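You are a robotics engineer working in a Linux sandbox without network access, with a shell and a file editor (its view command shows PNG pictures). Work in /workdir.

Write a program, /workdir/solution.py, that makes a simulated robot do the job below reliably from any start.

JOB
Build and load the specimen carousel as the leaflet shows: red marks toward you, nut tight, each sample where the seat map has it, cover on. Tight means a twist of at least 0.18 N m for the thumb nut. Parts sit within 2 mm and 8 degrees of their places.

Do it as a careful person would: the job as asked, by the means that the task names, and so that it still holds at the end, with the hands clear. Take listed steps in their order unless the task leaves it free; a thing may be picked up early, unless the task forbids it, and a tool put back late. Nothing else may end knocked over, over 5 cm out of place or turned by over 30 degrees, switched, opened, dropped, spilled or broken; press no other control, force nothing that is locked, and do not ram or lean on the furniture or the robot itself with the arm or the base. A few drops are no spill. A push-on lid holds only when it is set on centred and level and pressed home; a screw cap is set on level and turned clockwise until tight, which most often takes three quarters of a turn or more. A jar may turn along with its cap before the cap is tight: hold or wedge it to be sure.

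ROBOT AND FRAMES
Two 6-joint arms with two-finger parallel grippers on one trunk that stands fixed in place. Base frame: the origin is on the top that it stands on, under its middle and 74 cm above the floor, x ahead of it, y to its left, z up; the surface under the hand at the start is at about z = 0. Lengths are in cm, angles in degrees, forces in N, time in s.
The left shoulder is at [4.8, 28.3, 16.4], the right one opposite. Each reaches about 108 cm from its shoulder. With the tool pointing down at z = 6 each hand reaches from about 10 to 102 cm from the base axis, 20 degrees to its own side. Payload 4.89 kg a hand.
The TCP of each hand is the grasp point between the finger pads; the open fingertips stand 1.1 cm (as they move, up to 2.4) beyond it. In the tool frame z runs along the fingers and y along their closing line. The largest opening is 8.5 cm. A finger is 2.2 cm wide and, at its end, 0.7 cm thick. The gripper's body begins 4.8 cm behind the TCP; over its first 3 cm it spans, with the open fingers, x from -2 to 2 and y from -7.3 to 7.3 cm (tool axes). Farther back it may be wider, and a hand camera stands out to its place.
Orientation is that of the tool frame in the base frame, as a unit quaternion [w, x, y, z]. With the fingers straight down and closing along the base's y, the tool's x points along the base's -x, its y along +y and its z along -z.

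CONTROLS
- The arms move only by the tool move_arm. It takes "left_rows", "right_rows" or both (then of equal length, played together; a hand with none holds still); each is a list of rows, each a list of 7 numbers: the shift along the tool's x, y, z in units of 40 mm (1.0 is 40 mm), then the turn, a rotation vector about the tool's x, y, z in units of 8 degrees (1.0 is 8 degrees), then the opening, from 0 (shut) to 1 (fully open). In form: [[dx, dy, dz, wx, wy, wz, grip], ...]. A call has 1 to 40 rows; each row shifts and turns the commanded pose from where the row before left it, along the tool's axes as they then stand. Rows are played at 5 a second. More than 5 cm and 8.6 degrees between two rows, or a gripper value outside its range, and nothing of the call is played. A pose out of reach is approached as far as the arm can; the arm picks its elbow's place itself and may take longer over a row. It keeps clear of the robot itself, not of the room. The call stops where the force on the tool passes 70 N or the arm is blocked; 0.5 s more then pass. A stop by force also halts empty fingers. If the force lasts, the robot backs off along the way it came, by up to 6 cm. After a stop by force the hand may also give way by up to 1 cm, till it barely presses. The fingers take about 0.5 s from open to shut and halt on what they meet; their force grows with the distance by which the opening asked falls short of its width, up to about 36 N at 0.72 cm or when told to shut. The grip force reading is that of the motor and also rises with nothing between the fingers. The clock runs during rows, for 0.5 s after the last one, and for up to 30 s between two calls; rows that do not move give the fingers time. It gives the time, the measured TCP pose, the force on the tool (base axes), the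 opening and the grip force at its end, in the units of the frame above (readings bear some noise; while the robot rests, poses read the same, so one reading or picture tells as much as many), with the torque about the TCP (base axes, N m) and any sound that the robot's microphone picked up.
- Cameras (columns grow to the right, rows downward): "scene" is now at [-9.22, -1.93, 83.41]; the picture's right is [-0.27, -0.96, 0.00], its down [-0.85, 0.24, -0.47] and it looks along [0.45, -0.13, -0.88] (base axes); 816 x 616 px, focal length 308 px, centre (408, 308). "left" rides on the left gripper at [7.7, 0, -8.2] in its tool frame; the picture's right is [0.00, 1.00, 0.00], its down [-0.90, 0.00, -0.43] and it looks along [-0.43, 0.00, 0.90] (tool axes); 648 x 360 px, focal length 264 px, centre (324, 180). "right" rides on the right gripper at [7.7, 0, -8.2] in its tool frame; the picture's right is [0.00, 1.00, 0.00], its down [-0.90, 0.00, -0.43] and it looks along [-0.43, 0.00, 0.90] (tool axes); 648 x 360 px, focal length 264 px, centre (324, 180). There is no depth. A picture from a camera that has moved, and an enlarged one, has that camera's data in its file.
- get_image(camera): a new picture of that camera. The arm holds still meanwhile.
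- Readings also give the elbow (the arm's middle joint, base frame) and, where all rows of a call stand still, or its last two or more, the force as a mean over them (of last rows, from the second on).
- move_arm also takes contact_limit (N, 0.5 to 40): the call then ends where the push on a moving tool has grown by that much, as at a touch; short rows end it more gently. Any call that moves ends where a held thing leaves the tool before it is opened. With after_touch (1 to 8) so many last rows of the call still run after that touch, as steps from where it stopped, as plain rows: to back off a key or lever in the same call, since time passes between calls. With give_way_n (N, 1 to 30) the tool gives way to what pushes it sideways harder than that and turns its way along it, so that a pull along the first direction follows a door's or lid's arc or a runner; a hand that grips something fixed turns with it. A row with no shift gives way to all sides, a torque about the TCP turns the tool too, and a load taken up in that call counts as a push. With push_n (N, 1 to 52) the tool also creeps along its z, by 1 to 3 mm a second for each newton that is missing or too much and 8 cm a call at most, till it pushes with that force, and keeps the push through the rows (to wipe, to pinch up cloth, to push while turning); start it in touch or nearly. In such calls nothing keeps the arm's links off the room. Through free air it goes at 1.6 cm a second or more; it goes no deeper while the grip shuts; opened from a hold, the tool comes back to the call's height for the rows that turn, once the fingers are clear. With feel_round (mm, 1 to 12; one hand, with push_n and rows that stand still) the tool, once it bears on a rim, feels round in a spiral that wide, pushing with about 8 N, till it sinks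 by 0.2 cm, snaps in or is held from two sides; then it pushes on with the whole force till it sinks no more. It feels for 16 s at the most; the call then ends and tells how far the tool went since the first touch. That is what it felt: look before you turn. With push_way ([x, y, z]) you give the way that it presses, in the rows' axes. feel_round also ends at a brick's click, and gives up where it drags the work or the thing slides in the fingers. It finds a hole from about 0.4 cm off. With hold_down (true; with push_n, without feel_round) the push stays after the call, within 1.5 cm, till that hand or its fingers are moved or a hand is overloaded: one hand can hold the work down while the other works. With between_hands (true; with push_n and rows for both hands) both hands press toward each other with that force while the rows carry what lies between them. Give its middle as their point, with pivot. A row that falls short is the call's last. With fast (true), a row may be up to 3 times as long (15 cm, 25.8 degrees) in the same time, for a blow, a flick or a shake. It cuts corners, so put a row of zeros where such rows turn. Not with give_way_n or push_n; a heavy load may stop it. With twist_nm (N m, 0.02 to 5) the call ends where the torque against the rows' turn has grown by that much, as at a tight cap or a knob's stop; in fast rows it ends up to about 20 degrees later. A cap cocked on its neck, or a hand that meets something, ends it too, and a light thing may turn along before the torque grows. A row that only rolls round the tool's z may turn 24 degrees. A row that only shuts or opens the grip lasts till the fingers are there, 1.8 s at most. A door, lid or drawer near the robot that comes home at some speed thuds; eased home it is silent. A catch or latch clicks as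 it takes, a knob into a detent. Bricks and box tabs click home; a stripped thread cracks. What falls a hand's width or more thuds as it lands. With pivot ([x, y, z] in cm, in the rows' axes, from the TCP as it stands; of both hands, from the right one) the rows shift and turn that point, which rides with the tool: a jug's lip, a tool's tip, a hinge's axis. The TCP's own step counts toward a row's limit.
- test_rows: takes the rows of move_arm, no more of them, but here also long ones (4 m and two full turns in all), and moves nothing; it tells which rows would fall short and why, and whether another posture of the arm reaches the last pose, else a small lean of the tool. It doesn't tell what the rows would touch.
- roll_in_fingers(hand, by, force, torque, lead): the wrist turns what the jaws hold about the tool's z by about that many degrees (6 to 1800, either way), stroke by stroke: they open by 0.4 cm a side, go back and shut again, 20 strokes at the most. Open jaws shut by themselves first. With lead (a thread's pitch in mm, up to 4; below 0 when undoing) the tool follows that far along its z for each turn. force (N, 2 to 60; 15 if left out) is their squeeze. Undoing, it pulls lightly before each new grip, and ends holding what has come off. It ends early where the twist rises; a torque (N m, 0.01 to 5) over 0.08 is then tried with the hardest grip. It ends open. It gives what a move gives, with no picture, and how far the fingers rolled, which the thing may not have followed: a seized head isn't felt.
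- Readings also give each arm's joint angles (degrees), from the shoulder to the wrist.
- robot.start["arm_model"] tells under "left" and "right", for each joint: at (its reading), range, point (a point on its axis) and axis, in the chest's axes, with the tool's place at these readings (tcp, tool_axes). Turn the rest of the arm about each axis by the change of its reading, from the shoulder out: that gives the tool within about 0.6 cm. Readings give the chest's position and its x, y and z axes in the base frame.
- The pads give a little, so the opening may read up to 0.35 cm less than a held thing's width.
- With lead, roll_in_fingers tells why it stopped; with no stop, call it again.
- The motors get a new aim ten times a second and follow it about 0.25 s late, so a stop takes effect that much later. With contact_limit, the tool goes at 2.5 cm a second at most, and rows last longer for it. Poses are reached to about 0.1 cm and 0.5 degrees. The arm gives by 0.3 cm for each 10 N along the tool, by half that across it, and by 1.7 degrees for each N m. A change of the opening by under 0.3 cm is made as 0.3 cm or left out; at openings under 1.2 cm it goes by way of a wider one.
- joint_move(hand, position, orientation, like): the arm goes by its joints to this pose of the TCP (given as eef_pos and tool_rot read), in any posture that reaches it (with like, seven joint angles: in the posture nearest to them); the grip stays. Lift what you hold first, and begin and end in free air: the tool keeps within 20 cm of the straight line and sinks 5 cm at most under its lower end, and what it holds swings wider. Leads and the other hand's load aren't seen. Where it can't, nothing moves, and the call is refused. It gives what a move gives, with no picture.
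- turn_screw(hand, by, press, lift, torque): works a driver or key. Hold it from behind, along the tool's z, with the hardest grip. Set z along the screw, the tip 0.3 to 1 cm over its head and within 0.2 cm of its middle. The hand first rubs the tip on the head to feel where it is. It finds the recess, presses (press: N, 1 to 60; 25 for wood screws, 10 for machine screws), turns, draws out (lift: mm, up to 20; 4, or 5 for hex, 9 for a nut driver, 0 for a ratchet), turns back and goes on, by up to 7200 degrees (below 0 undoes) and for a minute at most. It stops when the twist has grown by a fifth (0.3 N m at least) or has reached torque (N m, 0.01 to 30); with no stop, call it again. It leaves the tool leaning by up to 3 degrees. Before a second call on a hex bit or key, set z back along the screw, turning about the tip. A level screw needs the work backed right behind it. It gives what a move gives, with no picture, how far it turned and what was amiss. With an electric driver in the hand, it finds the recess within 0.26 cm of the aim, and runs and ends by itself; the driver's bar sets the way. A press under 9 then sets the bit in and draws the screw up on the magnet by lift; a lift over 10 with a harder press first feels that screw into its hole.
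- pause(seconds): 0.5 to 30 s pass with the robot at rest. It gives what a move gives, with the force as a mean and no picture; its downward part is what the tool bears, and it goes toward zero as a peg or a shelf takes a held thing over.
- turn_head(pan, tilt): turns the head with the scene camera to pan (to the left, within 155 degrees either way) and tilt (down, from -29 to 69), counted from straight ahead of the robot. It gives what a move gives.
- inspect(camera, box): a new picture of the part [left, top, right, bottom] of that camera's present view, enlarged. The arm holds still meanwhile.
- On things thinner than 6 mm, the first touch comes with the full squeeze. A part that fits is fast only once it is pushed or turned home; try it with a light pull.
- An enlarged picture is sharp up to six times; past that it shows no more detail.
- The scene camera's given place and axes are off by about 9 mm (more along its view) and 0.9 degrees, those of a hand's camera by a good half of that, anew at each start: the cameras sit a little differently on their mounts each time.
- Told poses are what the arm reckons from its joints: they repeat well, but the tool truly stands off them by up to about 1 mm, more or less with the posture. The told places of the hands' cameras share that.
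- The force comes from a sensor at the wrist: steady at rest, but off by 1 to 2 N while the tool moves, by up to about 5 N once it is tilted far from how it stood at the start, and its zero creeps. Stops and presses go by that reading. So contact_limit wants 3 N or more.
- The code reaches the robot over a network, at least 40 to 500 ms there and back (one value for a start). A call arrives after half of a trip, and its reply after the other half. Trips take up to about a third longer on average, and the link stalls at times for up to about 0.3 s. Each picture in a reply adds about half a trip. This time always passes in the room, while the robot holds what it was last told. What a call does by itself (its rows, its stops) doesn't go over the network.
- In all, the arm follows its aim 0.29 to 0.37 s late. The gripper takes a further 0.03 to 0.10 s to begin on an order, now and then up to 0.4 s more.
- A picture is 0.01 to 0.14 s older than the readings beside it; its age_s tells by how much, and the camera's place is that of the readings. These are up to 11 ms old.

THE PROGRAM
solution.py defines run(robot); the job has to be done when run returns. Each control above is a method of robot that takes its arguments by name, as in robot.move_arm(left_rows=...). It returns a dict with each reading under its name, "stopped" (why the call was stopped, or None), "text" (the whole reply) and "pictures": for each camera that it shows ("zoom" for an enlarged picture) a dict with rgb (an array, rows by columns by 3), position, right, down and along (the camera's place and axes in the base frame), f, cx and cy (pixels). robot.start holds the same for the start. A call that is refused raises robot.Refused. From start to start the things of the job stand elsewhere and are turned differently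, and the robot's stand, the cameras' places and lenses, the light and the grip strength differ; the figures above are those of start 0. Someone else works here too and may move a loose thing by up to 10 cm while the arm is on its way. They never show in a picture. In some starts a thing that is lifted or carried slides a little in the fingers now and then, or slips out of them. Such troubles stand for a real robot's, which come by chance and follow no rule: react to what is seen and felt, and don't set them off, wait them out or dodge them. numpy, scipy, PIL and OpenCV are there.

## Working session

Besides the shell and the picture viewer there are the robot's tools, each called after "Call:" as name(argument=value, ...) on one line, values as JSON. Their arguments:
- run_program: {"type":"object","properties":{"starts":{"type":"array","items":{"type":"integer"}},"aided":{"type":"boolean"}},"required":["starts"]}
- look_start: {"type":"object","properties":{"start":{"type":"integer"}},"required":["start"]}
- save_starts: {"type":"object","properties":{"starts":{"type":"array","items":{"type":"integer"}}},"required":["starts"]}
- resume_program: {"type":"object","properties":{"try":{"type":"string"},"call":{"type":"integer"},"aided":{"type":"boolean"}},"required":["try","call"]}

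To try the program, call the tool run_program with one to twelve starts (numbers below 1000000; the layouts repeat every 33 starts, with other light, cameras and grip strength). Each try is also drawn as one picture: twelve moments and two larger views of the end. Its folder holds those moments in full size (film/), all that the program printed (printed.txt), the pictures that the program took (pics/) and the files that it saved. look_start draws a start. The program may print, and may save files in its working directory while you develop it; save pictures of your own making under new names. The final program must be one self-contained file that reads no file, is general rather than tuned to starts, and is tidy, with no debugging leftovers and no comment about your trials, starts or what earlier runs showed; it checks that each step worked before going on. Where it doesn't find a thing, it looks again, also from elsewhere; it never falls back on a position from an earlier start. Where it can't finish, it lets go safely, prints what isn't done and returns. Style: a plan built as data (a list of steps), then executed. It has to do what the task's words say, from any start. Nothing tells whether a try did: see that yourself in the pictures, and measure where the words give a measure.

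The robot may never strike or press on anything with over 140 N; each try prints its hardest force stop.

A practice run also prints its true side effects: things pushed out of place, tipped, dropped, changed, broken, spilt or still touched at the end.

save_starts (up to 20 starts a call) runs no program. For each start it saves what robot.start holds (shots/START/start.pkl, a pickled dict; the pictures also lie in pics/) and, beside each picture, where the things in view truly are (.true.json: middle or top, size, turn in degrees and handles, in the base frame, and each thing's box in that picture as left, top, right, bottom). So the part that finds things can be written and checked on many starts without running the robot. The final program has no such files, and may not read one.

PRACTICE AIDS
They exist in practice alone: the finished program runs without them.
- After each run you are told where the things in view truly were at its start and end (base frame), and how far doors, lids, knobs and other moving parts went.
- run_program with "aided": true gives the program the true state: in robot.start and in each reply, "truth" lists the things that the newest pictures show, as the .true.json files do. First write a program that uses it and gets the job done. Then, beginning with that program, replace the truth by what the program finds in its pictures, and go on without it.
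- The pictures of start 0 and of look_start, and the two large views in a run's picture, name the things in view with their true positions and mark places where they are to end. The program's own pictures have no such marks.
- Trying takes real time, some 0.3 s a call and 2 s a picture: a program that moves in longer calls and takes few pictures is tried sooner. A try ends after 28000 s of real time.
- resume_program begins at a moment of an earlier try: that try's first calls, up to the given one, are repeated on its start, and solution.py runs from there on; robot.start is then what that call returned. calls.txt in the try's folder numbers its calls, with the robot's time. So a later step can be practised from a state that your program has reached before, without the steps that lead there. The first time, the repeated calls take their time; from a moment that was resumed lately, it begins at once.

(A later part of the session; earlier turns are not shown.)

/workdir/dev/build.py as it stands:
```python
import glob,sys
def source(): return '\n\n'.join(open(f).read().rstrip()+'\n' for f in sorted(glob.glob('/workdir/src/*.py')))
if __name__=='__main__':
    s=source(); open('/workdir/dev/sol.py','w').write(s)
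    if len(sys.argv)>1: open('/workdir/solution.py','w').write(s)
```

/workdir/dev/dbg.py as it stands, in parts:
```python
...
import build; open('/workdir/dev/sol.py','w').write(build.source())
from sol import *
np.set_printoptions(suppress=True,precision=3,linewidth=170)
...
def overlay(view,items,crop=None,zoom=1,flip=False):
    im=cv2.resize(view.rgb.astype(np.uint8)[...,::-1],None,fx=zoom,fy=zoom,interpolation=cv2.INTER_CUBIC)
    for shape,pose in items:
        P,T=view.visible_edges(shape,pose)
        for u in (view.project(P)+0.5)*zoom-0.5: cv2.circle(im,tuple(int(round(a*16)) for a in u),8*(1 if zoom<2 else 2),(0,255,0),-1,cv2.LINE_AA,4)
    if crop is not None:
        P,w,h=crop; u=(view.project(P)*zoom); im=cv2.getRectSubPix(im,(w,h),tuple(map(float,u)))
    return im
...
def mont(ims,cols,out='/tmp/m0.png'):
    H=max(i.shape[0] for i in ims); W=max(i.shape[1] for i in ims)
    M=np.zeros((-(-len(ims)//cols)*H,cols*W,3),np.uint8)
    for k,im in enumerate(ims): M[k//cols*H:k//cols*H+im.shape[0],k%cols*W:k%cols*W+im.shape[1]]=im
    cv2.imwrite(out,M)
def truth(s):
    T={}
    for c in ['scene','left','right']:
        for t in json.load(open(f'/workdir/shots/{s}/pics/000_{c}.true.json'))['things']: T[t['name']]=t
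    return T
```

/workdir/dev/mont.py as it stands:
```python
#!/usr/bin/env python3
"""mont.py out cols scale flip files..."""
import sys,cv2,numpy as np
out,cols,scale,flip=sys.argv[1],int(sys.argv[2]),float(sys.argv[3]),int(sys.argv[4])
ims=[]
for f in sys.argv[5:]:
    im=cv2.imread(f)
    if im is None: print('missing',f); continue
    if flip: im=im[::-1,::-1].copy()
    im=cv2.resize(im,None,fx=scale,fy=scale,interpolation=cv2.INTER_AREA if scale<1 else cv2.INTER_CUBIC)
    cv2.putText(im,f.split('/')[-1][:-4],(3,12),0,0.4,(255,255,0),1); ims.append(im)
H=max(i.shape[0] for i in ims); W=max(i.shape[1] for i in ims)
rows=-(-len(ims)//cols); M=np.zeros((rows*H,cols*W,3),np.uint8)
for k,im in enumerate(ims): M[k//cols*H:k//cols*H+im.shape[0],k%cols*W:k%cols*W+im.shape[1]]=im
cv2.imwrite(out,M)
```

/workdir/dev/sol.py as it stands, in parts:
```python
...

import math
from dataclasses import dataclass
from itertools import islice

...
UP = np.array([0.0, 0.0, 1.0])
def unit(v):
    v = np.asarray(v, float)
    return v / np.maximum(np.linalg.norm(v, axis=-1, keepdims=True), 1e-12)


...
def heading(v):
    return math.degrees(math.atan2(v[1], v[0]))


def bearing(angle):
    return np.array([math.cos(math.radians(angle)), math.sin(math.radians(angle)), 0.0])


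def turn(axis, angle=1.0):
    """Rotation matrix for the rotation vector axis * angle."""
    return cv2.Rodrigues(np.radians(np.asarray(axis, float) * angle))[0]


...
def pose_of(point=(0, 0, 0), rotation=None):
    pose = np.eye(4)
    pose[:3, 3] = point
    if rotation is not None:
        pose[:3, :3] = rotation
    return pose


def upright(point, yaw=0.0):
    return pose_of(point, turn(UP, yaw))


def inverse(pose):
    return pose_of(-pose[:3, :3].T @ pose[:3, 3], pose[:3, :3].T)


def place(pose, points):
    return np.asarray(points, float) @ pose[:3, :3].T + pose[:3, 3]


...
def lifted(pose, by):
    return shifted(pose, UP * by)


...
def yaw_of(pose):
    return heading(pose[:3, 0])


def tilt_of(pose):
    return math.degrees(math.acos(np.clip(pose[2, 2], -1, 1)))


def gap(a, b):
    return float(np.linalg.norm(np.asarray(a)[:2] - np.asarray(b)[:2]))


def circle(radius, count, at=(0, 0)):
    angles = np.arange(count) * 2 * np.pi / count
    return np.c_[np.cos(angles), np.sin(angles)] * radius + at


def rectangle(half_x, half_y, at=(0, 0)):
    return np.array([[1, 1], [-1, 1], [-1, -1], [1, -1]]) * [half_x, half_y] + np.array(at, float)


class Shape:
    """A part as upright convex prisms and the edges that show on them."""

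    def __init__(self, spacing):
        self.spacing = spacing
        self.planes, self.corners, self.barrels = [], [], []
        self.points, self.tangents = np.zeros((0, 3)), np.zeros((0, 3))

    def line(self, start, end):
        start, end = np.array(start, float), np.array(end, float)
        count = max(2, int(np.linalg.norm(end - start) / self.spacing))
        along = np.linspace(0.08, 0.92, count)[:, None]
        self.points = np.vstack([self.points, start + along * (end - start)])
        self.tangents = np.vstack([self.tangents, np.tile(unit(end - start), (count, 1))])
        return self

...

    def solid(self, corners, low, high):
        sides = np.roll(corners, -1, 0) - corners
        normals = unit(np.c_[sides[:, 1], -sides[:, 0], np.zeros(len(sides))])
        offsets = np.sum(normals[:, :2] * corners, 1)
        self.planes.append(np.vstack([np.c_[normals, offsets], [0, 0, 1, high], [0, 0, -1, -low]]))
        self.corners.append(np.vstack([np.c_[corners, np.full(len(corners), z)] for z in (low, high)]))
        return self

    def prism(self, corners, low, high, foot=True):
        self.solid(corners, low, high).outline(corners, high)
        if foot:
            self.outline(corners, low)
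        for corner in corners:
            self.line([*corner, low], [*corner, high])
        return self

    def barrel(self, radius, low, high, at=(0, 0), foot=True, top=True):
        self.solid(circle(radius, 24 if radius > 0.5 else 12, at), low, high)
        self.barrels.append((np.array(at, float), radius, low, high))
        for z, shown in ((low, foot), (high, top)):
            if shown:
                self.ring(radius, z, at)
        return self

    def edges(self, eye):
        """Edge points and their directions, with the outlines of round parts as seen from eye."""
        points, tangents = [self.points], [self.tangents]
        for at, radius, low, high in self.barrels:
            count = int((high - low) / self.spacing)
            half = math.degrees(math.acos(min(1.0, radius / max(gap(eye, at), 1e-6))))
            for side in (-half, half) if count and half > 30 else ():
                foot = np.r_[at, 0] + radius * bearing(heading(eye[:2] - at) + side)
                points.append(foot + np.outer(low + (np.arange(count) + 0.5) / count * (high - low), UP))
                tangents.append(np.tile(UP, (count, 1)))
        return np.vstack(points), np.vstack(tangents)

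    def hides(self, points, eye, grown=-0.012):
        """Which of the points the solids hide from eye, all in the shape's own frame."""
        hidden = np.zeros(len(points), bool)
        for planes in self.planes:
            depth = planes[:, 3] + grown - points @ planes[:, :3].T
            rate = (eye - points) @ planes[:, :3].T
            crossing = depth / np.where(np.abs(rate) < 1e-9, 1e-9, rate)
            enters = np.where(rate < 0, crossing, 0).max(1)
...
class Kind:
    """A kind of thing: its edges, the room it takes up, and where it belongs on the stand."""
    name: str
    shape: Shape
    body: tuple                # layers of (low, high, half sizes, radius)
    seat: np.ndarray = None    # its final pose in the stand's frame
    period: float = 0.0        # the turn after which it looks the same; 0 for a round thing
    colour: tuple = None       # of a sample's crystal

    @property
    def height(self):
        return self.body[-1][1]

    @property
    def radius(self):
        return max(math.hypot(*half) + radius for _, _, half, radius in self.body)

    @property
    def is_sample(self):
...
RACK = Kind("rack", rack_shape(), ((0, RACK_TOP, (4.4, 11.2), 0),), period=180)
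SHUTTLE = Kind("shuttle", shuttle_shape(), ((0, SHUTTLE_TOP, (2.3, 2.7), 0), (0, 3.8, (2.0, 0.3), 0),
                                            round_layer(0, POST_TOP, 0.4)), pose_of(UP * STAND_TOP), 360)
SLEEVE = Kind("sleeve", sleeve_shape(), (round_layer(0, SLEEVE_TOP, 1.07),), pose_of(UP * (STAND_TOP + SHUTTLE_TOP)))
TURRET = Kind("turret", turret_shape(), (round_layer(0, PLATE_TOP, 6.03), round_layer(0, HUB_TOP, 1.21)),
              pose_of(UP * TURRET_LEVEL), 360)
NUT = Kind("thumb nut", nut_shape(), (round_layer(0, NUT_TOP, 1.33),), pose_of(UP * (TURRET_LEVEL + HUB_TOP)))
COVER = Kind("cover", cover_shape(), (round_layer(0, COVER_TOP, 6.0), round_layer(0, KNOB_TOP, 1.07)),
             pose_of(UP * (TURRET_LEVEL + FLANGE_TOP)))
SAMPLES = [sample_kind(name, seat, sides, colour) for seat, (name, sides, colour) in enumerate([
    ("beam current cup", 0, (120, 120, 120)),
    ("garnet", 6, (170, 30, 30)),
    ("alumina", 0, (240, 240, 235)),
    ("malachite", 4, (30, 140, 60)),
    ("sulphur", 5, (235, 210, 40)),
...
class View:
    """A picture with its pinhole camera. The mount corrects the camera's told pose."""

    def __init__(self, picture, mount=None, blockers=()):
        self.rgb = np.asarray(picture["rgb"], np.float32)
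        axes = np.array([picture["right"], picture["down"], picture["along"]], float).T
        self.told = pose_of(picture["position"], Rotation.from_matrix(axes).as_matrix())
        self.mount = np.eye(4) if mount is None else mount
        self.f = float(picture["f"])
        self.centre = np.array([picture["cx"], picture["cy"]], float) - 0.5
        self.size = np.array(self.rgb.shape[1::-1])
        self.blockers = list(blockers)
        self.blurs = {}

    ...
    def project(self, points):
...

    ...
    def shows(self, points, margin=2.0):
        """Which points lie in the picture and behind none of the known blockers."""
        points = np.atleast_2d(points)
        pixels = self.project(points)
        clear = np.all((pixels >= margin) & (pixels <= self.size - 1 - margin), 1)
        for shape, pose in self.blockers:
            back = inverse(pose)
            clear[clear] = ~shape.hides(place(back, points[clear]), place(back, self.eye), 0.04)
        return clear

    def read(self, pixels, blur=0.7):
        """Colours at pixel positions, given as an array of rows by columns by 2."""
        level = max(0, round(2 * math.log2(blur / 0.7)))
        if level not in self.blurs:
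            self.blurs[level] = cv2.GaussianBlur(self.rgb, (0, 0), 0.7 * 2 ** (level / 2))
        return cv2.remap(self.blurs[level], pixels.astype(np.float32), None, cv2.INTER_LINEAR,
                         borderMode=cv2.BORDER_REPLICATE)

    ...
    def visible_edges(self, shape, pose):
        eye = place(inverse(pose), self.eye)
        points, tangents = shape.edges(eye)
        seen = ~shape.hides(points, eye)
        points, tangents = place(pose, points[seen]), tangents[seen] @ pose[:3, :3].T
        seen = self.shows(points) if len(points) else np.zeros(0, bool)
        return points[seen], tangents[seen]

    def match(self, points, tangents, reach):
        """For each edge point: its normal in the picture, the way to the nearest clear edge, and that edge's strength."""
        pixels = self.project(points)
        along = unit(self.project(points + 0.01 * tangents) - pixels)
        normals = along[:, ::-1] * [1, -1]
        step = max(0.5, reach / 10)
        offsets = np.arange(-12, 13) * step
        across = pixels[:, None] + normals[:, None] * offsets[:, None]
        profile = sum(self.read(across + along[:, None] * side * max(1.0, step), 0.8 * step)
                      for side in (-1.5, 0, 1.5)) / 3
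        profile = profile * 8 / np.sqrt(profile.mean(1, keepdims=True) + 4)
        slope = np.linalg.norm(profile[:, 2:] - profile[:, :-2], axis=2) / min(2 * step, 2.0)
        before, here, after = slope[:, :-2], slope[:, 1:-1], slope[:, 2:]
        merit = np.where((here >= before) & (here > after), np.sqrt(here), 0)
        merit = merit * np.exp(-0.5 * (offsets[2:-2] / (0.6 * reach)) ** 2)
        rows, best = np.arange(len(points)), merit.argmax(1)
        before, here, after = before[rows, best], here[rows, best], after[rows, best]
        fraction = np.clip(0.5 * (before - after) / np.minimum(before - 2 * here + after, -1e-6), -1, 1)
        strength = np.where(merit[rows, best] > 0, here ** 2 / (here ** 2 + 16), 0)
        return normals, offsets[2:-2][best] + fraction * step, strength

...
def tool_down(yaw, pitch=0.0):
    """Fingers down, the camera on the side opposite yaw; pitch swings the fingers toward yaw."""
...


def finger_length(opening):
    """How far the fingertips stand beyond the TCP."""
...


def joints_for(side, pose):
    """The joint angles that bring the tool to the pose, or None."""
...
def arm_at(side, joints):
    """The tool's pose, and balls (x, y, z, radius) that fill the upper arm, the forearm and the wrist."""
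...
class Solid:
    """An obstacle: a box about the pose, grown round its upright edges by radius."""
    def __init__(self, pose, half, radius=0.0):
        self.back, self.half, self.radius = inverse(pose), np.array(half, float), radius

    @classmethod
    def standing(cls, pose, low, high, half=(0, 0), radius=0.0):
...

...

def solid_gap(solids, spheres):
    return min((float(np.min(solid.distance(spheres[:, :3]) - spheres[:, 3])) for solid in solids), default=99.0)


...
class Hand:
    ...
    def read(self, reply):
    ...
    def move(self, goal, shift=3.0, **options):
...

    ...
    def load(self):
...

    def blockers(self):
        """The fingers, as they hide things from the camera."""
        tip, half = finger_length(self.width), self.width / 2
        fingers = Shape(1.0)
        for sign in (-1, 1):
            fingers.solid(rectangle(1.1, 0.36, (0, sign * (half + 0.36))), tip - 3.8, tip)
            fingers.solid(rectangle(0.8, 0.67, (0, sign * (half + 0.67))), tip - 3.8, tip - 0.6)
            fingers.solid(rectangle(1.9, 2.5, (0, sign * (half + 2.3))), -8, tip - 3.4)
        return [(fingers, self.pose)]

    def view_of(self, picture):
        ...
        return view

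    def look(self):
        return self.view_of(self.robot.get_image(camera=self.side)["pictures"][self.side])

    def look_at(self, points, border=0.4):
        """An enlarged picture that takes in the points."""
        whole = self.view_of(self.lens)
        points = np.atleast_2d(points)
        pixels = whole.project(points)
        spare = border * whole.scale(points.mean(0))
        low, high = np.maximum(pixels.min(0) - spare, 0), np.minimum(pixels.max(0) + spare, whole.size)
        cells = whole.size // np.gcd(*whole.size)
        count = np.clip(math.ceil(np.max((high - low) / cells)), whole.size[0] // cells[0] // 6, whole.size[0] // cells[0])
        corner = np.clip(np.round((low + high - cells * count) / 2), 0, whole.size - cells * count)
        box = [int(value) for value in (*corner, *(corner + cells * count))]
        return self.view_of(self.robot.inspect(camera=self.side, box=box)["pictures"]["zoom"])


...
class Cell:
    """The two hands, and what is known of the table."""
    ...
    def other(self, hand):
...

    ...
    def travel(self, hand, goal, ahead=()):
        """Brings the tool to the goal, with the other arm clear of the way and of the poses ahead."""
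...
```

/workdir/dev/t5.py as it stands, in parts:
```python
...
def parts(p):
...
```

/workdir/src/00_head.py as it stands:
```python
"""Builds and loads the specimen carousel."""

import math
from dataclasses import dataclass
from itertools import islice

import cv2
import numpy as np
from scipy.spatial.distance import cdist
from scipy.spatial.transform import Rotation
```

```bash
cd /workdir; cp -r src /tmp/src_bak1; python3 - <<'E'
import re
g=open('src/10_geom.py').read()
a=g.index('class Shape:')
g=g[:a]+'''def segment_gaps(points, start, ends):
    """The distance of each point from each of the segments that fan out from start."""
    ways, points = np.atleast_2d(ends) - start, points - start
    lengths, dots = np.sum(ways ** 2, 1) + 1e-9, points @ ways.T
    share = np.clip(dots / lengths, 0, 1)
    return np.sqrt(np.maximum(np.sum(points ** 2, 1)[:, None] - 2 * share * dots + share ** 2 * lengths, 0))


class Convex:
    """A convex body that hides what lies behind it: its faces, and a ball round it."""

    def __init__(self, normals, offsets, ball):
        self.normals, self.offsets, self.ball = normals, offsets, ball

    @classmethod
    def prism(cls, corners, low, high):
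        sides = np.roll(corners, -1, 0) - corners
        normals = unit(np.c_[sides[:, 1], -sides[:, 0], np.zeros(len(sides))])
        radius = math.hypot(np.linalg.norm(corners - corners.mean(0), axis=1).max(), (high - low) / 2)
        return cls(np.vstack([normals, UP, -UP]), np.r_[np.sum(normals[:, :2] * corners, 1), high, -low],
                   np.r_[corners.mean(0), (low + high) / 2, radius])

    def placed(self, pose, grown=0.0):
        normals = self.normals @ pose[:3, :3].T
        return Convex(normals, self.offsets + normals @ pose[:3, 3] + grown,
                      np.r_[place(pose, self.ball[:3]), self.ball[3] + 2 * grown])

    def hides(self, points, eye):
        depth = self.offsets - 0.012 - points @ self.normals.T
        rate = (eye - points) @ self.normals.T
        crossing = depth / np.where(np.abs(rate) < 1e-9, 1e-9, rate)
        enters = np.where(rate < 0, crossing, 0).max(1)
        leaves = np.where(rate >= 0, crossing, 1).min(1)
        return np.maximum(enters, 0) < np.minimum(leaves, 1)


'''+g[a:]
g=g.replace("self.planes, self.corners, self.barrels = [], [], []","self.bodies, self.barrels = [], []")
a=g.index('    def solid(self'); b=g.index('    def prism(self, corners, low, high, foot')
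g=g[:a]+g[b:]
g=g.replace("        self.solid(corners, low, high).outline(corners, high)\n","        self.bodies.append(Convex.prism(corners, low, high))\n        self.outline(corners, high)\n")
g=g.replace("        self.solid(circle(radius, 24 if radius > 0.5 else 12, at), low, high)\n","        self.bodies.append(Convex.prism(circle(radius, 24 if radius > 0.5 else 12, at), low, high))\n")
a=g.index('    def edges(self, eye)')
g=g[:a]+'''    def edges(self, eye):
        """The edge points that show from eye, and their directions, with the outlines of round parts."""
        points, tangents = [self.points], [self.tangents]
        for at, radius, low, high in self.barrels:
            count = int((high - low) / self.spacing)
            half = math.degrees(math.acos(min(1.0, radius / max(gap(eye, at), 1e-6))))
            for side in (-half, half) if count and half > 30 else ():
                foot = np.r_[at, 0] + radius * bearing(heading(eye[:2] - at) + side)
                points.append(foot + np.outer(low + (np.arange(count) + 0.5) / count * (high - low), UP))
                tangents.append(np.tile(UP, (count, 1)))
        points, tangents = np.vstack(points), np.vstack(tangents)
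        for body in self.bodies:
            seen = ~body.hides(points, eye)
            points, tangents = points[seen], tangents[seen]
        return points, tangents

    def blockers(self, pose, grown=0.0):
        return [body.placed(pose, grown) for body in self.bodies]
'''
open('src/10_geom.py','w').write(g)

v=open('src/30_view.py').read()
a=v.index('    def __init__(self, picture'); b=v.index('    @property\n    def pose')
v=v[:a]+'''    def __init__(self, picture):
        self.rgb = picture["rgb"]
        axes = np.array([picture["right"], picture["down"], picture["along"]], float).T
        self.told = pose_of(picture["position"], Rotation.from_matrix(axes).as_matrix())
        self.mount = np.eye(4)
        self.f = float(picture["f"])
        self.centre = np.array([picture["cx"], picture["cy"]], float) - 0.5
        self.size = np.array(self.rgb.shape[1::-1])
        self.blockers, self.balls = [], np.zeros((0, 4))
        self.blurs = {}

    def behind(self, blockers):
        """The same view with more things in the way."""
        view = copy.copy(self)
        view.blockers = self.blockers + blockers
        return view

'''+v[b:]
a=v.index('        for shape, pose in self.blockers:'); b=v.index('    def read(self')
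v=v[:a]+'''        if not clear.any():
            return clear
        eye, middle = self.eye, points[clear].mean(0)
        spread = np.linalg.norm(points[clear] - middle, axis=1).max()
        bounds = np.vstack([*(body.ball for body in self.blockers), self.balls])
        near = segment_gaps(bounds[:, :3], eye, middle)[:, 0] < bounds[:, 3] + spread
        for body in compress(self.blockers, near):
            clear[clear] = ~body.hides(points[clear], eye)
        balls = self.balls[near[len(self.blockers):]]
        clear[clear] = np.all(segment_gaps(balls[:, :3], eye, points[clear]) > balls[:, 3:], 0)
        return clear

'''+v[b:]
v=v.replace("cv2.GaussianBlur(self.rgb, (0, 0)","cv2.GaussianBlur(np.float32(self.rgb), (0, 0)")
a=v.index('        eye = place(inverse(pose), self.eye)\n'); b=v.index('    def match(')
v=v[:a]+'''        points, tangents = shape.edges(place(inverse(pose), self.eye))
        points, tangents = place(pose, points), tangents @ pose[:3, :3].T
        seen = self.shows(points)
        return points[seen], tangents[seen]

'''+v[b:]
open('src/30_view.py','w').write(v)

h=open('src/00_head.py').read()
h=h.replace("import math\n","import copy\nimport math\n").replace("import islice","import compress, islice")
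open('src/00_head.py','w').write(h)

s=open('src/40_arm.py').read()
s=s.replace("        self.back, self.half, self.radius = inverse(pose), np.array(half, float), radius\n","        self.pose, self.back, self.half, self.radius = pose, inverse(pose), np.array(half, float), radius\n")
s=s.replace('''

def solid_gap(''','''
    def blocker(self, grown=0.0):
        spokes = circle(1, 12) @ turn(UP, 15)[:2, :2]
        outline = spokes * (self.radius + 1e-3) + np.sign(spokes) * self.half[:2]
        return Convex.prism(outline if self.radius else rectangle(*self.half[:2]), -self.half[2], self.half[2]).placed(
            self.pose, grown)


def solid_gap(''')
open('src/40_arm.py','w').write(s)

s=open('src/50_hand.py').read()
a=s.index('    def blockers(self):'); b=s.index('    def look(self):')
s=s[:a]+'''    def view_of(self, picture, pose=None):
        """The picture as taken from this pose of the tool, with the gripper in the way."""
        pose = self.pose if pose is None else pose
        tip, half = finger_length(self.width), self.width / 2
        view = View(picture)
        view.told, view.mount = pose @ self.camera, self.mount
        view.blockers = [Convex.prism(rectangle(x, y, (0, sign * (half + out))), low, high).placed(pose, 0.05)
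                         for sign in (-1, 1) for x, y, out, low, high in (
                             (1.1, 0.36, 0.36, tip - 3.8, tip), (0.8, 0.67, 0.67, tip - 3.8, tip - 0.6),
                             (1.9, 2.5, 2.3, -8, tip - 3.4))]
        return view

'''+s[b:]
s+='''
    def enlarge(self, box):
        return self.view_of(self.robot.inspect(camera=self.side, box=[int(edge) for edge in box])["pictures"]["zoom"])

    def scan(self, points, zoom):
        """Enlarged pictures of those tiles of the camera's view that show some of the points."""
        whole = self.view_of(self.lens)
        tile = whole.size // zoom
        cells = np.unique((whole.project(points[whole.shows(points)]) + 0.5) // tile, axis=0)
        return [self.enlarge([*(cell * tile), *((cell + 1) * tile)]) for cell in cells]
'''
s=s.replace('''        box = [int(value) for value in (*corner, *(corner + cells * count))]
        return self.view_of(self.robot.inspect(camera=self.side, box=box)["pictures"]["zoom"])
''','''        return self.enlarge([*corner, *(corner + cells * count)])
''')
open('src/50_hand.py','w').write(s)
E
cat > dev/aid.py <<'E'
"""helpers for aided experiments (run inside the sim)"""
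import sys; sys.path.insert(0,'/workdir/dev')
from sol import *
import json,pickle,time
np.set_printoptions(suppress=True,precision=3,linewidth=170)
NAMES={'stage':SHUTTLE,'height':SLEEVE,'stub':TURRET,'thumb':NUT,'dust':COVER,'beam':SAMPLES[0],**{k.name:k for k in SAMPLES[1:]}}
def kind_of(t):
    return RACK if 'stor' in t['name'] else NAMES.get(t['name'].split()[0])
def truth_poses(things):
    out={}
    for t in things:
        k=kind_of(t)
        if k: out[k]=upright([*t['centre'][:2],t['foot_top_z'][0]],t['yaw']+90)
    return out
def savev(view,name,items=(),extra=None):
    im=view.rgb.astype(np.uint8)[...,::-1].copy(); cv2.imwrite(name+'.png',im)
    pickle.dump(dict(told=view.told,mount=view.mount,f=view.f,centre=view.centre,convex=[(b.normals,b.offsets,b.ball) for b in view.blockers],balls=view.balls,extra=extra),open(name+'.pkl','wb'))
    if items:
        for shape,pose in items:
            P,T=view.visible_edges(shape,pose)
            for u in view.project(P): cv2.circle(im,tuple(int(round(a*16)) for a in u),12,(0,255,0),-1,cv2.LINE_AA,4)
        cv2.imwrite(name+'_o.png',im)
class _Old(pickle.Unpickler):
    def find_class(s,m,n):
        return type('S',(),{}) if n=='Shape' else super().find_class(m,n)
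def loadv(name):
    name=name[:-4] if name[-4:] in('.png','.pkl') else name
    d=_Old(open(name+'.pkl','rb')).load()
    v=View(dict(rgb=cv2.imread(name+'.png')[...,::-1].copy(),right=d['told'][:3,0],down=d['told'][:3,1],along=d['told'][:3,2],position=d['told'][:3,3],f=d['f'],cx=d['centre'][0]+.5,cy=d['centre'][1]+.5))
    v.mount=d['mount']
    if 'convex' in d: v.blockers=[Convex(*b) for b in d['convex']]; v.balls=d['balls']
    else: v.blockers=[Convex(p[:,:3],p[:,3],np.array([0,0,0,15.])).placed(pose,.05) for sh,pose in d['blockers'] for p in sh.planes]
    v.extra=d['extra']; return v
def show(p): return f"{p[:3,3]} yaw {yaw_of(p):.1f} tilt {tilt_of(p):.1f}"
E
sed -i 's/^from sol import \*/from aid import */' dev/dbg.py
cat > solution.py <<'E'
import sys; sys.path.insert(0,'/workdir/dev')
from aid import *
def run(robot):
    C=Cell(robot); pickle.dump(robot.start.get('truth'),open('truth.pkl','wb'))
    for h in C.hands: h.move(lifted(h.pose,40-h.pose[2,3]),4.4)
    C.fixed.append(Solid.standing(pose_of([70,0,0]),0,27,(45,50)))
    for h,s in zip(C.hands,(1,-1)):
        C.travel(h,pose_of([50,-24*s,50],tool_down(90*s,-8)))
    for h in C.hands:
        print(h.side,show(h.pose),h.joints)
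        v=h.look(); v.balls=np.vstack([h.balls()[:28],C.other(h).balls()]); savev(v,'out_'+h.side)
E
python3 dev/build.py; python3 - <<'E'
import sys; sys.path.insert(0,'/workdir/dev')
from dbg import *
for s,g in (('right',1),('left',-1)): print(joints_for(s,pose_of([50,-24*g,50],tool_down(90*g,-8))))
print([len(x) for x in arm_at('right',np.zeros(6))])
E
```

```text
[ 10.003   1.299  65.697  65.597  97.878 -79.9  ]
[ 10.003   1.299  65.697  65.597  97.878 -79.9  ]
[4, 21, 11, 12]
```

```bash
cd /workdir; sed -i 's/h.balls()\[:28\]/h.balls()[:32]/' solution.py
```

```text
(no output)
```

Call:
run_program(starts=[3,4,13,23])

```text
start 3: the program ran to its end; ended at 13 s after 8 calls; force stops 0; side effects: none; picture: runs/019_start3/film.png
truly, at the start (base frame, cm): stage shuttle middle [60.4, 29.8, 2.8], turned 164.0 degrees; height sleeve middle [93.4, 12.6, 0.6], turned -56.0 degrees; stub turret middle [81.7, 36.2, 1.0], turned -12.0 degrees; beam current cup middle [69.4, 16.8, 1.0], turned 132.0 degrees; garnet sample middle [63.9, -22.4, 1.0], turned -125.0 degrees; alumina sample middle [76.0, 13.8, 1.0], turned 31.0 degrees; malachite sample middle [88.2, -6.7, 1.0], turned -120.0 degrees; sulphur sample middle [55.0, -25.4, 1.0], turned -138.0 degrees; graphite sample middle [86.7, -1.6, 1.0], turned 46.0 degrees; rhodonite sample middle [93.9, -6.9, 1.0], turned -71.0 degrees; azurite sample middle [82.1, 2.5, 1.0], turned -145.0 degrees; carnelian sample middle [63.7, -1.2, 1.0], turned 120.0 degrees; fluorite sample middle [75.1, -37.3, 1.0], turned 86.0 degrees; dust cover middle [60.0, -12.5, 2.7], turned 90.0 degrees; thumb nut middle [61.8, 16.9, 0.6], turned -25.0 degrees; leaflet middle [45.1, 16.5, 13.3], turned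 92.0 degrees
truly, at the end (base frame, cm): stage shuttle middle [60.4, 29.8, 2.8], turned 164.0 degrees; height sleeve middle [93.4, 12.6, 0.6], turned -56.0 degrees; stub turret middle [81.7, 36.2, 1.0], turned -12.0 degrees; beam current cup middle [69.4, 16.8, 1.0], turned 132.0 degrees; garnet sample middle [63.9, -22.4, 1.0], turned -125.0 degrees; alumina sample middle [76.0, 13.8, 1.0], turned 31.0 degrees; malachite sample middle [88.2, -6.7, 1.0], turned -120.0 degrees; sulphur sample middle [55.0, -25.4, 1.0], turned -138.0 degrees; graphite sample middle [86.7, -1.6, 1.0], turned 46.0 degrees; rhodonite sample middle [93.9, -6.9, 1.0], turned -71.0 degrees; azurite sample middle [82.1, 2.5, 1.0], turned -145.0 degrees; carnelian sample middle [63.7, -1.2, 1.0], turned 120.0 degrees; fluorite sample middle [75.1, -37.3, 1.0], turned 86.0 degrees; dust cover middle [60.0, -12.5, 2.7], turned 90.0 degrees; thumb nut middle [61.8, 16.9, 0.6], turned -25.0 degrees; leaflet middle [45.1, 16.5, 13.3], turned 92.0 degrees
right [ 50.03 -24.04  50.  ] yaw -90.1 tilt 171.8 [ 10.1   1.4  65.6  65.5  98.1 -79.8]
left [49.97 24.03 50.05] yaw 89.9 tilt 172.0 [ 10.    1.1  65.8  65.8  97.9 -80.1]

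start 4: the program ran to its end; ended at 12 s after 8 calls; force stops 0; side effects: none; picture: runs/019_start4/film.png
truly, at the start (base frame, cm): stage shuttle middle [14.7, 5.6, 2.8], turned -92.0 degrees; height sleeve middle [10.7, -5.1, 0.6], turned 99.0 degrees; stub turret middle [32.2, -26.5, 1.0], turned 154.0 degrees; beam current cup middle [24.2, 18.0, 1.9], turned -4.0 degrees; alumina sample middle [37.5, -15.3, 1.0], turned 153.0 degrees; malachite sample middle [41.3, 22.0, 1.0], turned 177.0 degrees; sulphur sample middle [37.7, 34.1, 1.0], turned 102.0 degrees; graphite sample middle [22.1, -4.5, 1.0], turned 106.0 degrees; rhodonite sample middle [42.0, 42.9, 1.0], turned -55.0 degrees; azurite sample middle [27.2, -12.0, 1.0], turned -125.0 degrees; fluorite sample middle [40.7, 14.1, 1.0], turned -4.0 degrees; dust cover middle [38.9, 3.6, 2.7], turned 161.0 degrees; thumb nut middle [39.8, -7.7, 0.6], turned 52.0 degrees; leaflet middle [57.4, -4.5, 13.3], turned -90.0 degrees; seat map middle [55.6, 33.2, 12.8], turned -76.0 degrees; leaflet middle [78.6, 5.5, 13.3], turned 90.0 degrees
truly, at the end (base frame, cm): stage shuttle middle [14.7, 5.6, 2.8], turned -92.0 degrees; height sleeve middle [10.7, -5.1, 0.6], turned 99.0 degrees; stub turret middle [32.2, -26.5, 1.0], turned 154.0 degrees; beam current cup middle [24.2, 18.0, 1.9], turned -4.0 degrees; garnet sample middle [16.0, 34.2, 1.0], turned 148.0 degrees; alumina sample middle [37.5, -15.3, 1.0], turned 153.0 degrees; malachite sample middle [41.3, 22.0, 1.0], turned 177.0 degrees; sulphur sample middle [37.7, 34.1, 1.0], turned 102.0 degrees; graphite sample middle [22.1, -4.5, 1.0], turned 106.0 degrees; rhodonite sample middle [42.0, 42.9, 1.0], turned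 -55.0 degrees; azurite sample middle [27.2, -12.0, 1.0], turned -125.0 degrees; carnelian sample middle [14.0, 29.1, 1.0], turned -47.0 degrees; fluorite sample middle [40.7, 14.1, 1.0], turned -4.0 degrees; dust cover middle [38.9, 3.6, 2.7], turned 161.0 degrees; thumb nut middle [39.8, -7.7, 0.6], turned 52.0 degrees; seat map middle [55.6, 33.2, 12.8], turned -76.0 degrees
right [ 50.01 -24.02  49.93] yaw -89.8 tilt 171.9 [ 10.    1.3  65.8  65.6  97.9 -80.1]
left [50.03 23.97 50.02] yaw 89.8 tilt 172.2 [ 10.    1.3  65.6  65.6  97.7 -80.1]

start 13: the program ran to its end; ended at 11 s after 8 calls; force stops 0; side effects: none; picture: runs/019_start13/film.png
truly, at the start (base frame, cm): stage shuttle middle [59.6, 23.5, 2.8], turned -4.0 degrees; height sleeve middle [57.4, -7.9, 0.6], turned 160.0 degrees; stub turret middle [78.8, 37.6, 1.0], turned -171.0 degrees; beam current cup middle [83.2, 4.6, 1.0], turned 17.0 degrees; garnet sample middle [58.6, 8.5, 1.0], turned 94.0 degrees; alumina sample middle [58.7, 2.0, 1.0], turned -23.0 degrees; malachite sample middle [83.4, -28.2, 1.0], turned 52.0 degrees; sulphur sample middle [93.0, -13.4, 1.0], turned -34.0 degrees; graphite sample middle [72.3, 20.1, 1.0], turned -150.0 degrees; rhodonite sample middle [89.2, -30.0, 1.0], turned -66.0 degrees; azurite sample middle [84.6, 11.4, 1.0], turned -74.0 degrees; carnelian sample middle [93.9, -4.2, 1.0], turned 147.0 degrees; fluorite sample middle [66.9, 8.2, 1.0], turned -121.0 degrees; dust cover middle [59.8, -30.4, 2.7], turned -87.0 degrees; thumb nut middle [87.9, -1.3, 0.6], turned -23.0 degrees; leaflet middle [43.5, 14.7, 13.3], turned 88.0 degrees
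truly, at the end (base frame, cm): stage shuttle middle [59.6, 23.5, 2.8], turned -4.0 degrees; height sleeve middle [57.4, -7.9, 0.6], turned 160.0 degrees; stub turret middle [78.8, 37.6, 1.0], turned -171.0 degrees; beam current cup middle [83.2, 4.6, 1.0], turned 17.0 degrees; garnet sample middle [58.6, 8.5, 1.0], turned 94.0 degrees; alumina sample middle [58.7, 2.0, 1.0], turned -23.0 degrees; malachite sample middle [83.4, -28.2, 1.0], turned 52.0 degrees; sulphur sample middle [93.0, -13.4, 1.0], turned -34.0 degrees; graphite sample middle [72.3, 20.1, 1.0], turned -150.0 degrees; rhodonite sample middle [89.2, -30.0, 1.0], turned -66.0 degrees; azurite sample middle [84.6, 11.4, 1.0], turned -74.0 degrees; carnelian sample middle [93.9, -4.2, 1.0], turned 147.0 degrees; fluorite sample middle [66.9, 8.2, 1.0], turned -121.0 degrees; dust cover middle [59.8, -30.4, 2.7], turned -87.0 degrees; thumb nut middle [87.9, -1.3, 0.6], turned -23.0 degrees; seat map middle [43.0, -20.7, 12.8], turned 92.0 degrees
right [ 49.99 -24.    50.03] yaw -90.0 tilt 172.0 [ 10.    1.2  65.8  65.7  97.9 -80. ]
left [50.03 24.03 50.02] yaw 90.0 tilt 171.7 [ 10.1   1.4  65.6  65.6  98.2 -79.8]

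start 23: the program ran to its end; ended at 11 s after 8 calls; force stops 0; side effects: none; picture: runs/019_start23/film.png
truly, at the start (base frame, cm): stage shuttle middle [23.2, -18.5, 2.8], turned 164.0 degrees; height sleeve middle [35.2, -0.3, 0.6], turned 142.0 degrees; stub turret middle [21.2, -38.6, 1.0], turned -180.0 degrees; beam current cup middle [31.1, -17.3, 1.0], turned 160.0 degrees; alumina sample middle [39.5, -13.7, 1.0], turned -134.0 degrees; malachite sample middle [12.4, -3.2, 1.0], turned -145.0 degrees; sulphur sample middle [33.8, 16.8, 0.8], turned 120.0 degrees; graphite sample middle [37.3, -6.8, 1.0], turned -43.0 degrees; rhodonite sample middle [12.2, -9.9, 1.0], turned 33.0 degrees; azurite sample middle [21.1, -2.0, 2.0], turned 40.0 degrees; carnelian sample middle [21.9, 2.7, 0.8], turned 27.0 degrees; fluorite sample middle [11.4, 10.2, 1.0], turned 96.0 degrees; dust cover middle [41.1, 17.3, 2.7], turned 99.0 degrees; thumb nut middle [33.1, -22.2, 0.6], turned 178.0 degrees; seat map middle [58.7, 21.6, 12.8], turned -90.0 degrees; leaflet middle [55.2, -22.3, 13.3], turned -84.0 degrees
truly, at the end (base frame, cm): stage shuttle middle [23.2, -18.5, 2.8], turned 164.0 degrees; height sleeve middle [35.2, -0.3, 0.6], turned 142.0 degrees; stub turret middle [21.2, -38.6, 1.0], turned -180.0 degrees; beam current cup middle [31.1, -17.3, 1.0], turned 160.0 degrees; garnet sample middle [20.4, 32.8, 1.0], turned 36.0 degrees; alumina sample middle [39.5, -13.7, 1.0], turned -134.0 degrees; malachite sample middle [12.4, -3.2, 1.0], turned -145.0 degrees; sulphur sample middle [33.8, 16.8, 0.8], turned 120.0 degrees; graphite sample middle [37.3, -6.8, 1.0], turned -43.0 degrees; rhodonite sample middle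 [12.2, -9.9, 1.0], turned 33.0 degrees; azurite sample middle [21.1, -2.0, 2.0], turned 40.0 degrees; carnelian sample middle [21.9, 2.7, 0.8], turned 27.0 degrees; fluorite sample middle [11.4, 10.2, 1.0], turned 96.0 degrees; dust cover middle [41.1, 17.3, 2.7], turned 99.0 degrees; thumb nut middle [33.1, -22.2, 0.6], turned 178.0 degrees; leaflet middle [55.2, -22.3, 13.3], turned -84.0 degrees
right [ 50.03 -24.05  50.02] yaw -90.1 tilt 171.8 [ 10.1   1.3  65.6  65.6  98.1 -79.8]
left [50.03 24.04 49.96] yaw 89.9 tilt 172.1 [  9.9   1.3  65.8  65.7  97.8 -80.1]
```

```bash
cd /workdir; python3 dev/mont.py /tmp/m0.png 2 1 0 runs/019*/out_*.png
```

```text
(no output)
```

View /tmp/m0.png

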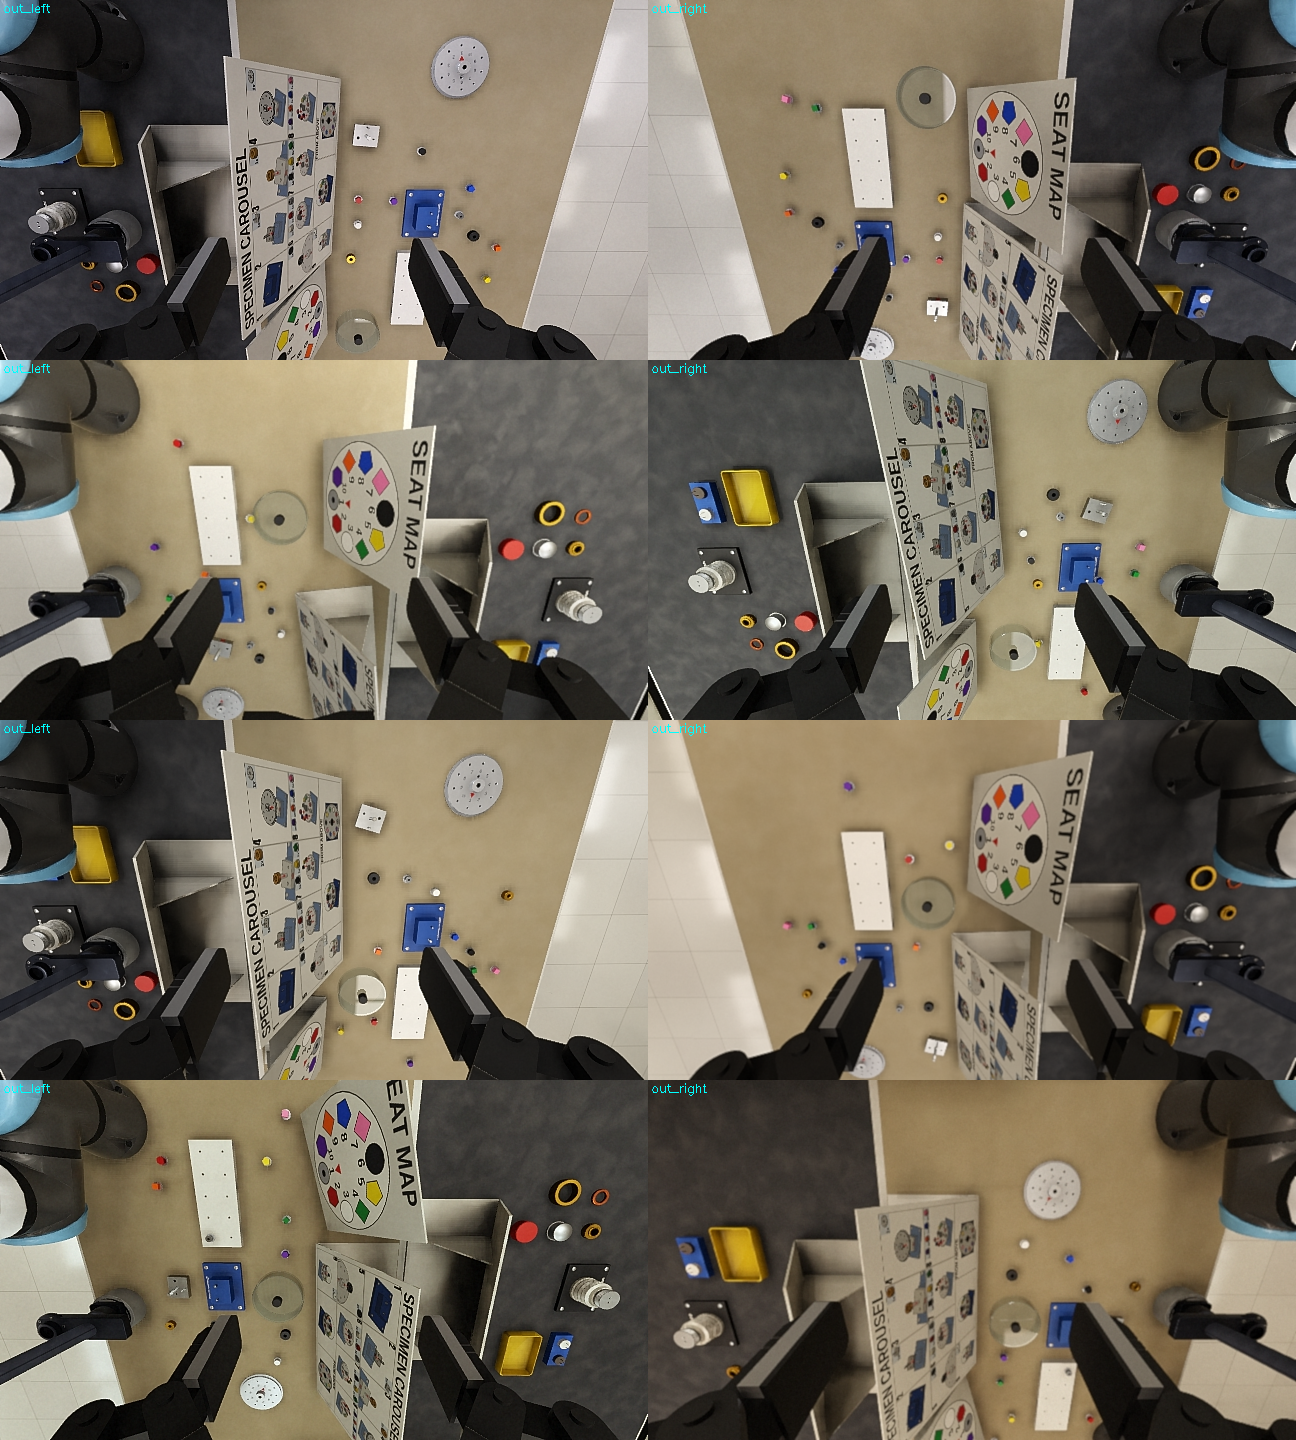

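```bash
cd /workdir; cat > dev/t7.py <<'E'
from dbg import *
def face(w,foot,depth,top):
    s=Shape(1.0); c=[[foot,-w/2,0.1],[foot,w/2,0.1],[foot+depth,w/2,top],[foot+depth,-w/2,top]]
    for a,b in zip(c,c[1:]+c[:1]): s.line(a,b)
    return s
ims=[]
for s in (4,23):
    T=pickle.load(open(f'/workdir/runs/019_start{s}/truth.pkl','rb'))
    B={4:[(42,19.3,26.5,57.4,-4.5,-90),(24,16.4,25.7,55.6,33.2,-76),(42,19.3,26.5,78.6,5.5,90)],23:[(42,19.3,26.5,55.2,-22.3,-84),(24,16.4,25.7,58.7,21.6,-90)]}[s]
    for side in ('left','right'):
        v=loadv(f'/workdir/runs/019_start{s}/out_{side}')
        items=[(face(w,-d/2,{42:14.6,24:11}[w],h),upright([x,y,0],yw+90)) for w,d,h,x,y,yw in B]
        items+=[(Shape(1).outline(rectangle(d/2,w/2),0),upright([x,y,0],yw+90)) for w,d,h,x,y,yw in B]
        ims.append(overlay(v,items,zoom=1.4))
mont(ims,2)
E
cd dev; python3 t7.py
```

```text
(no output)
```

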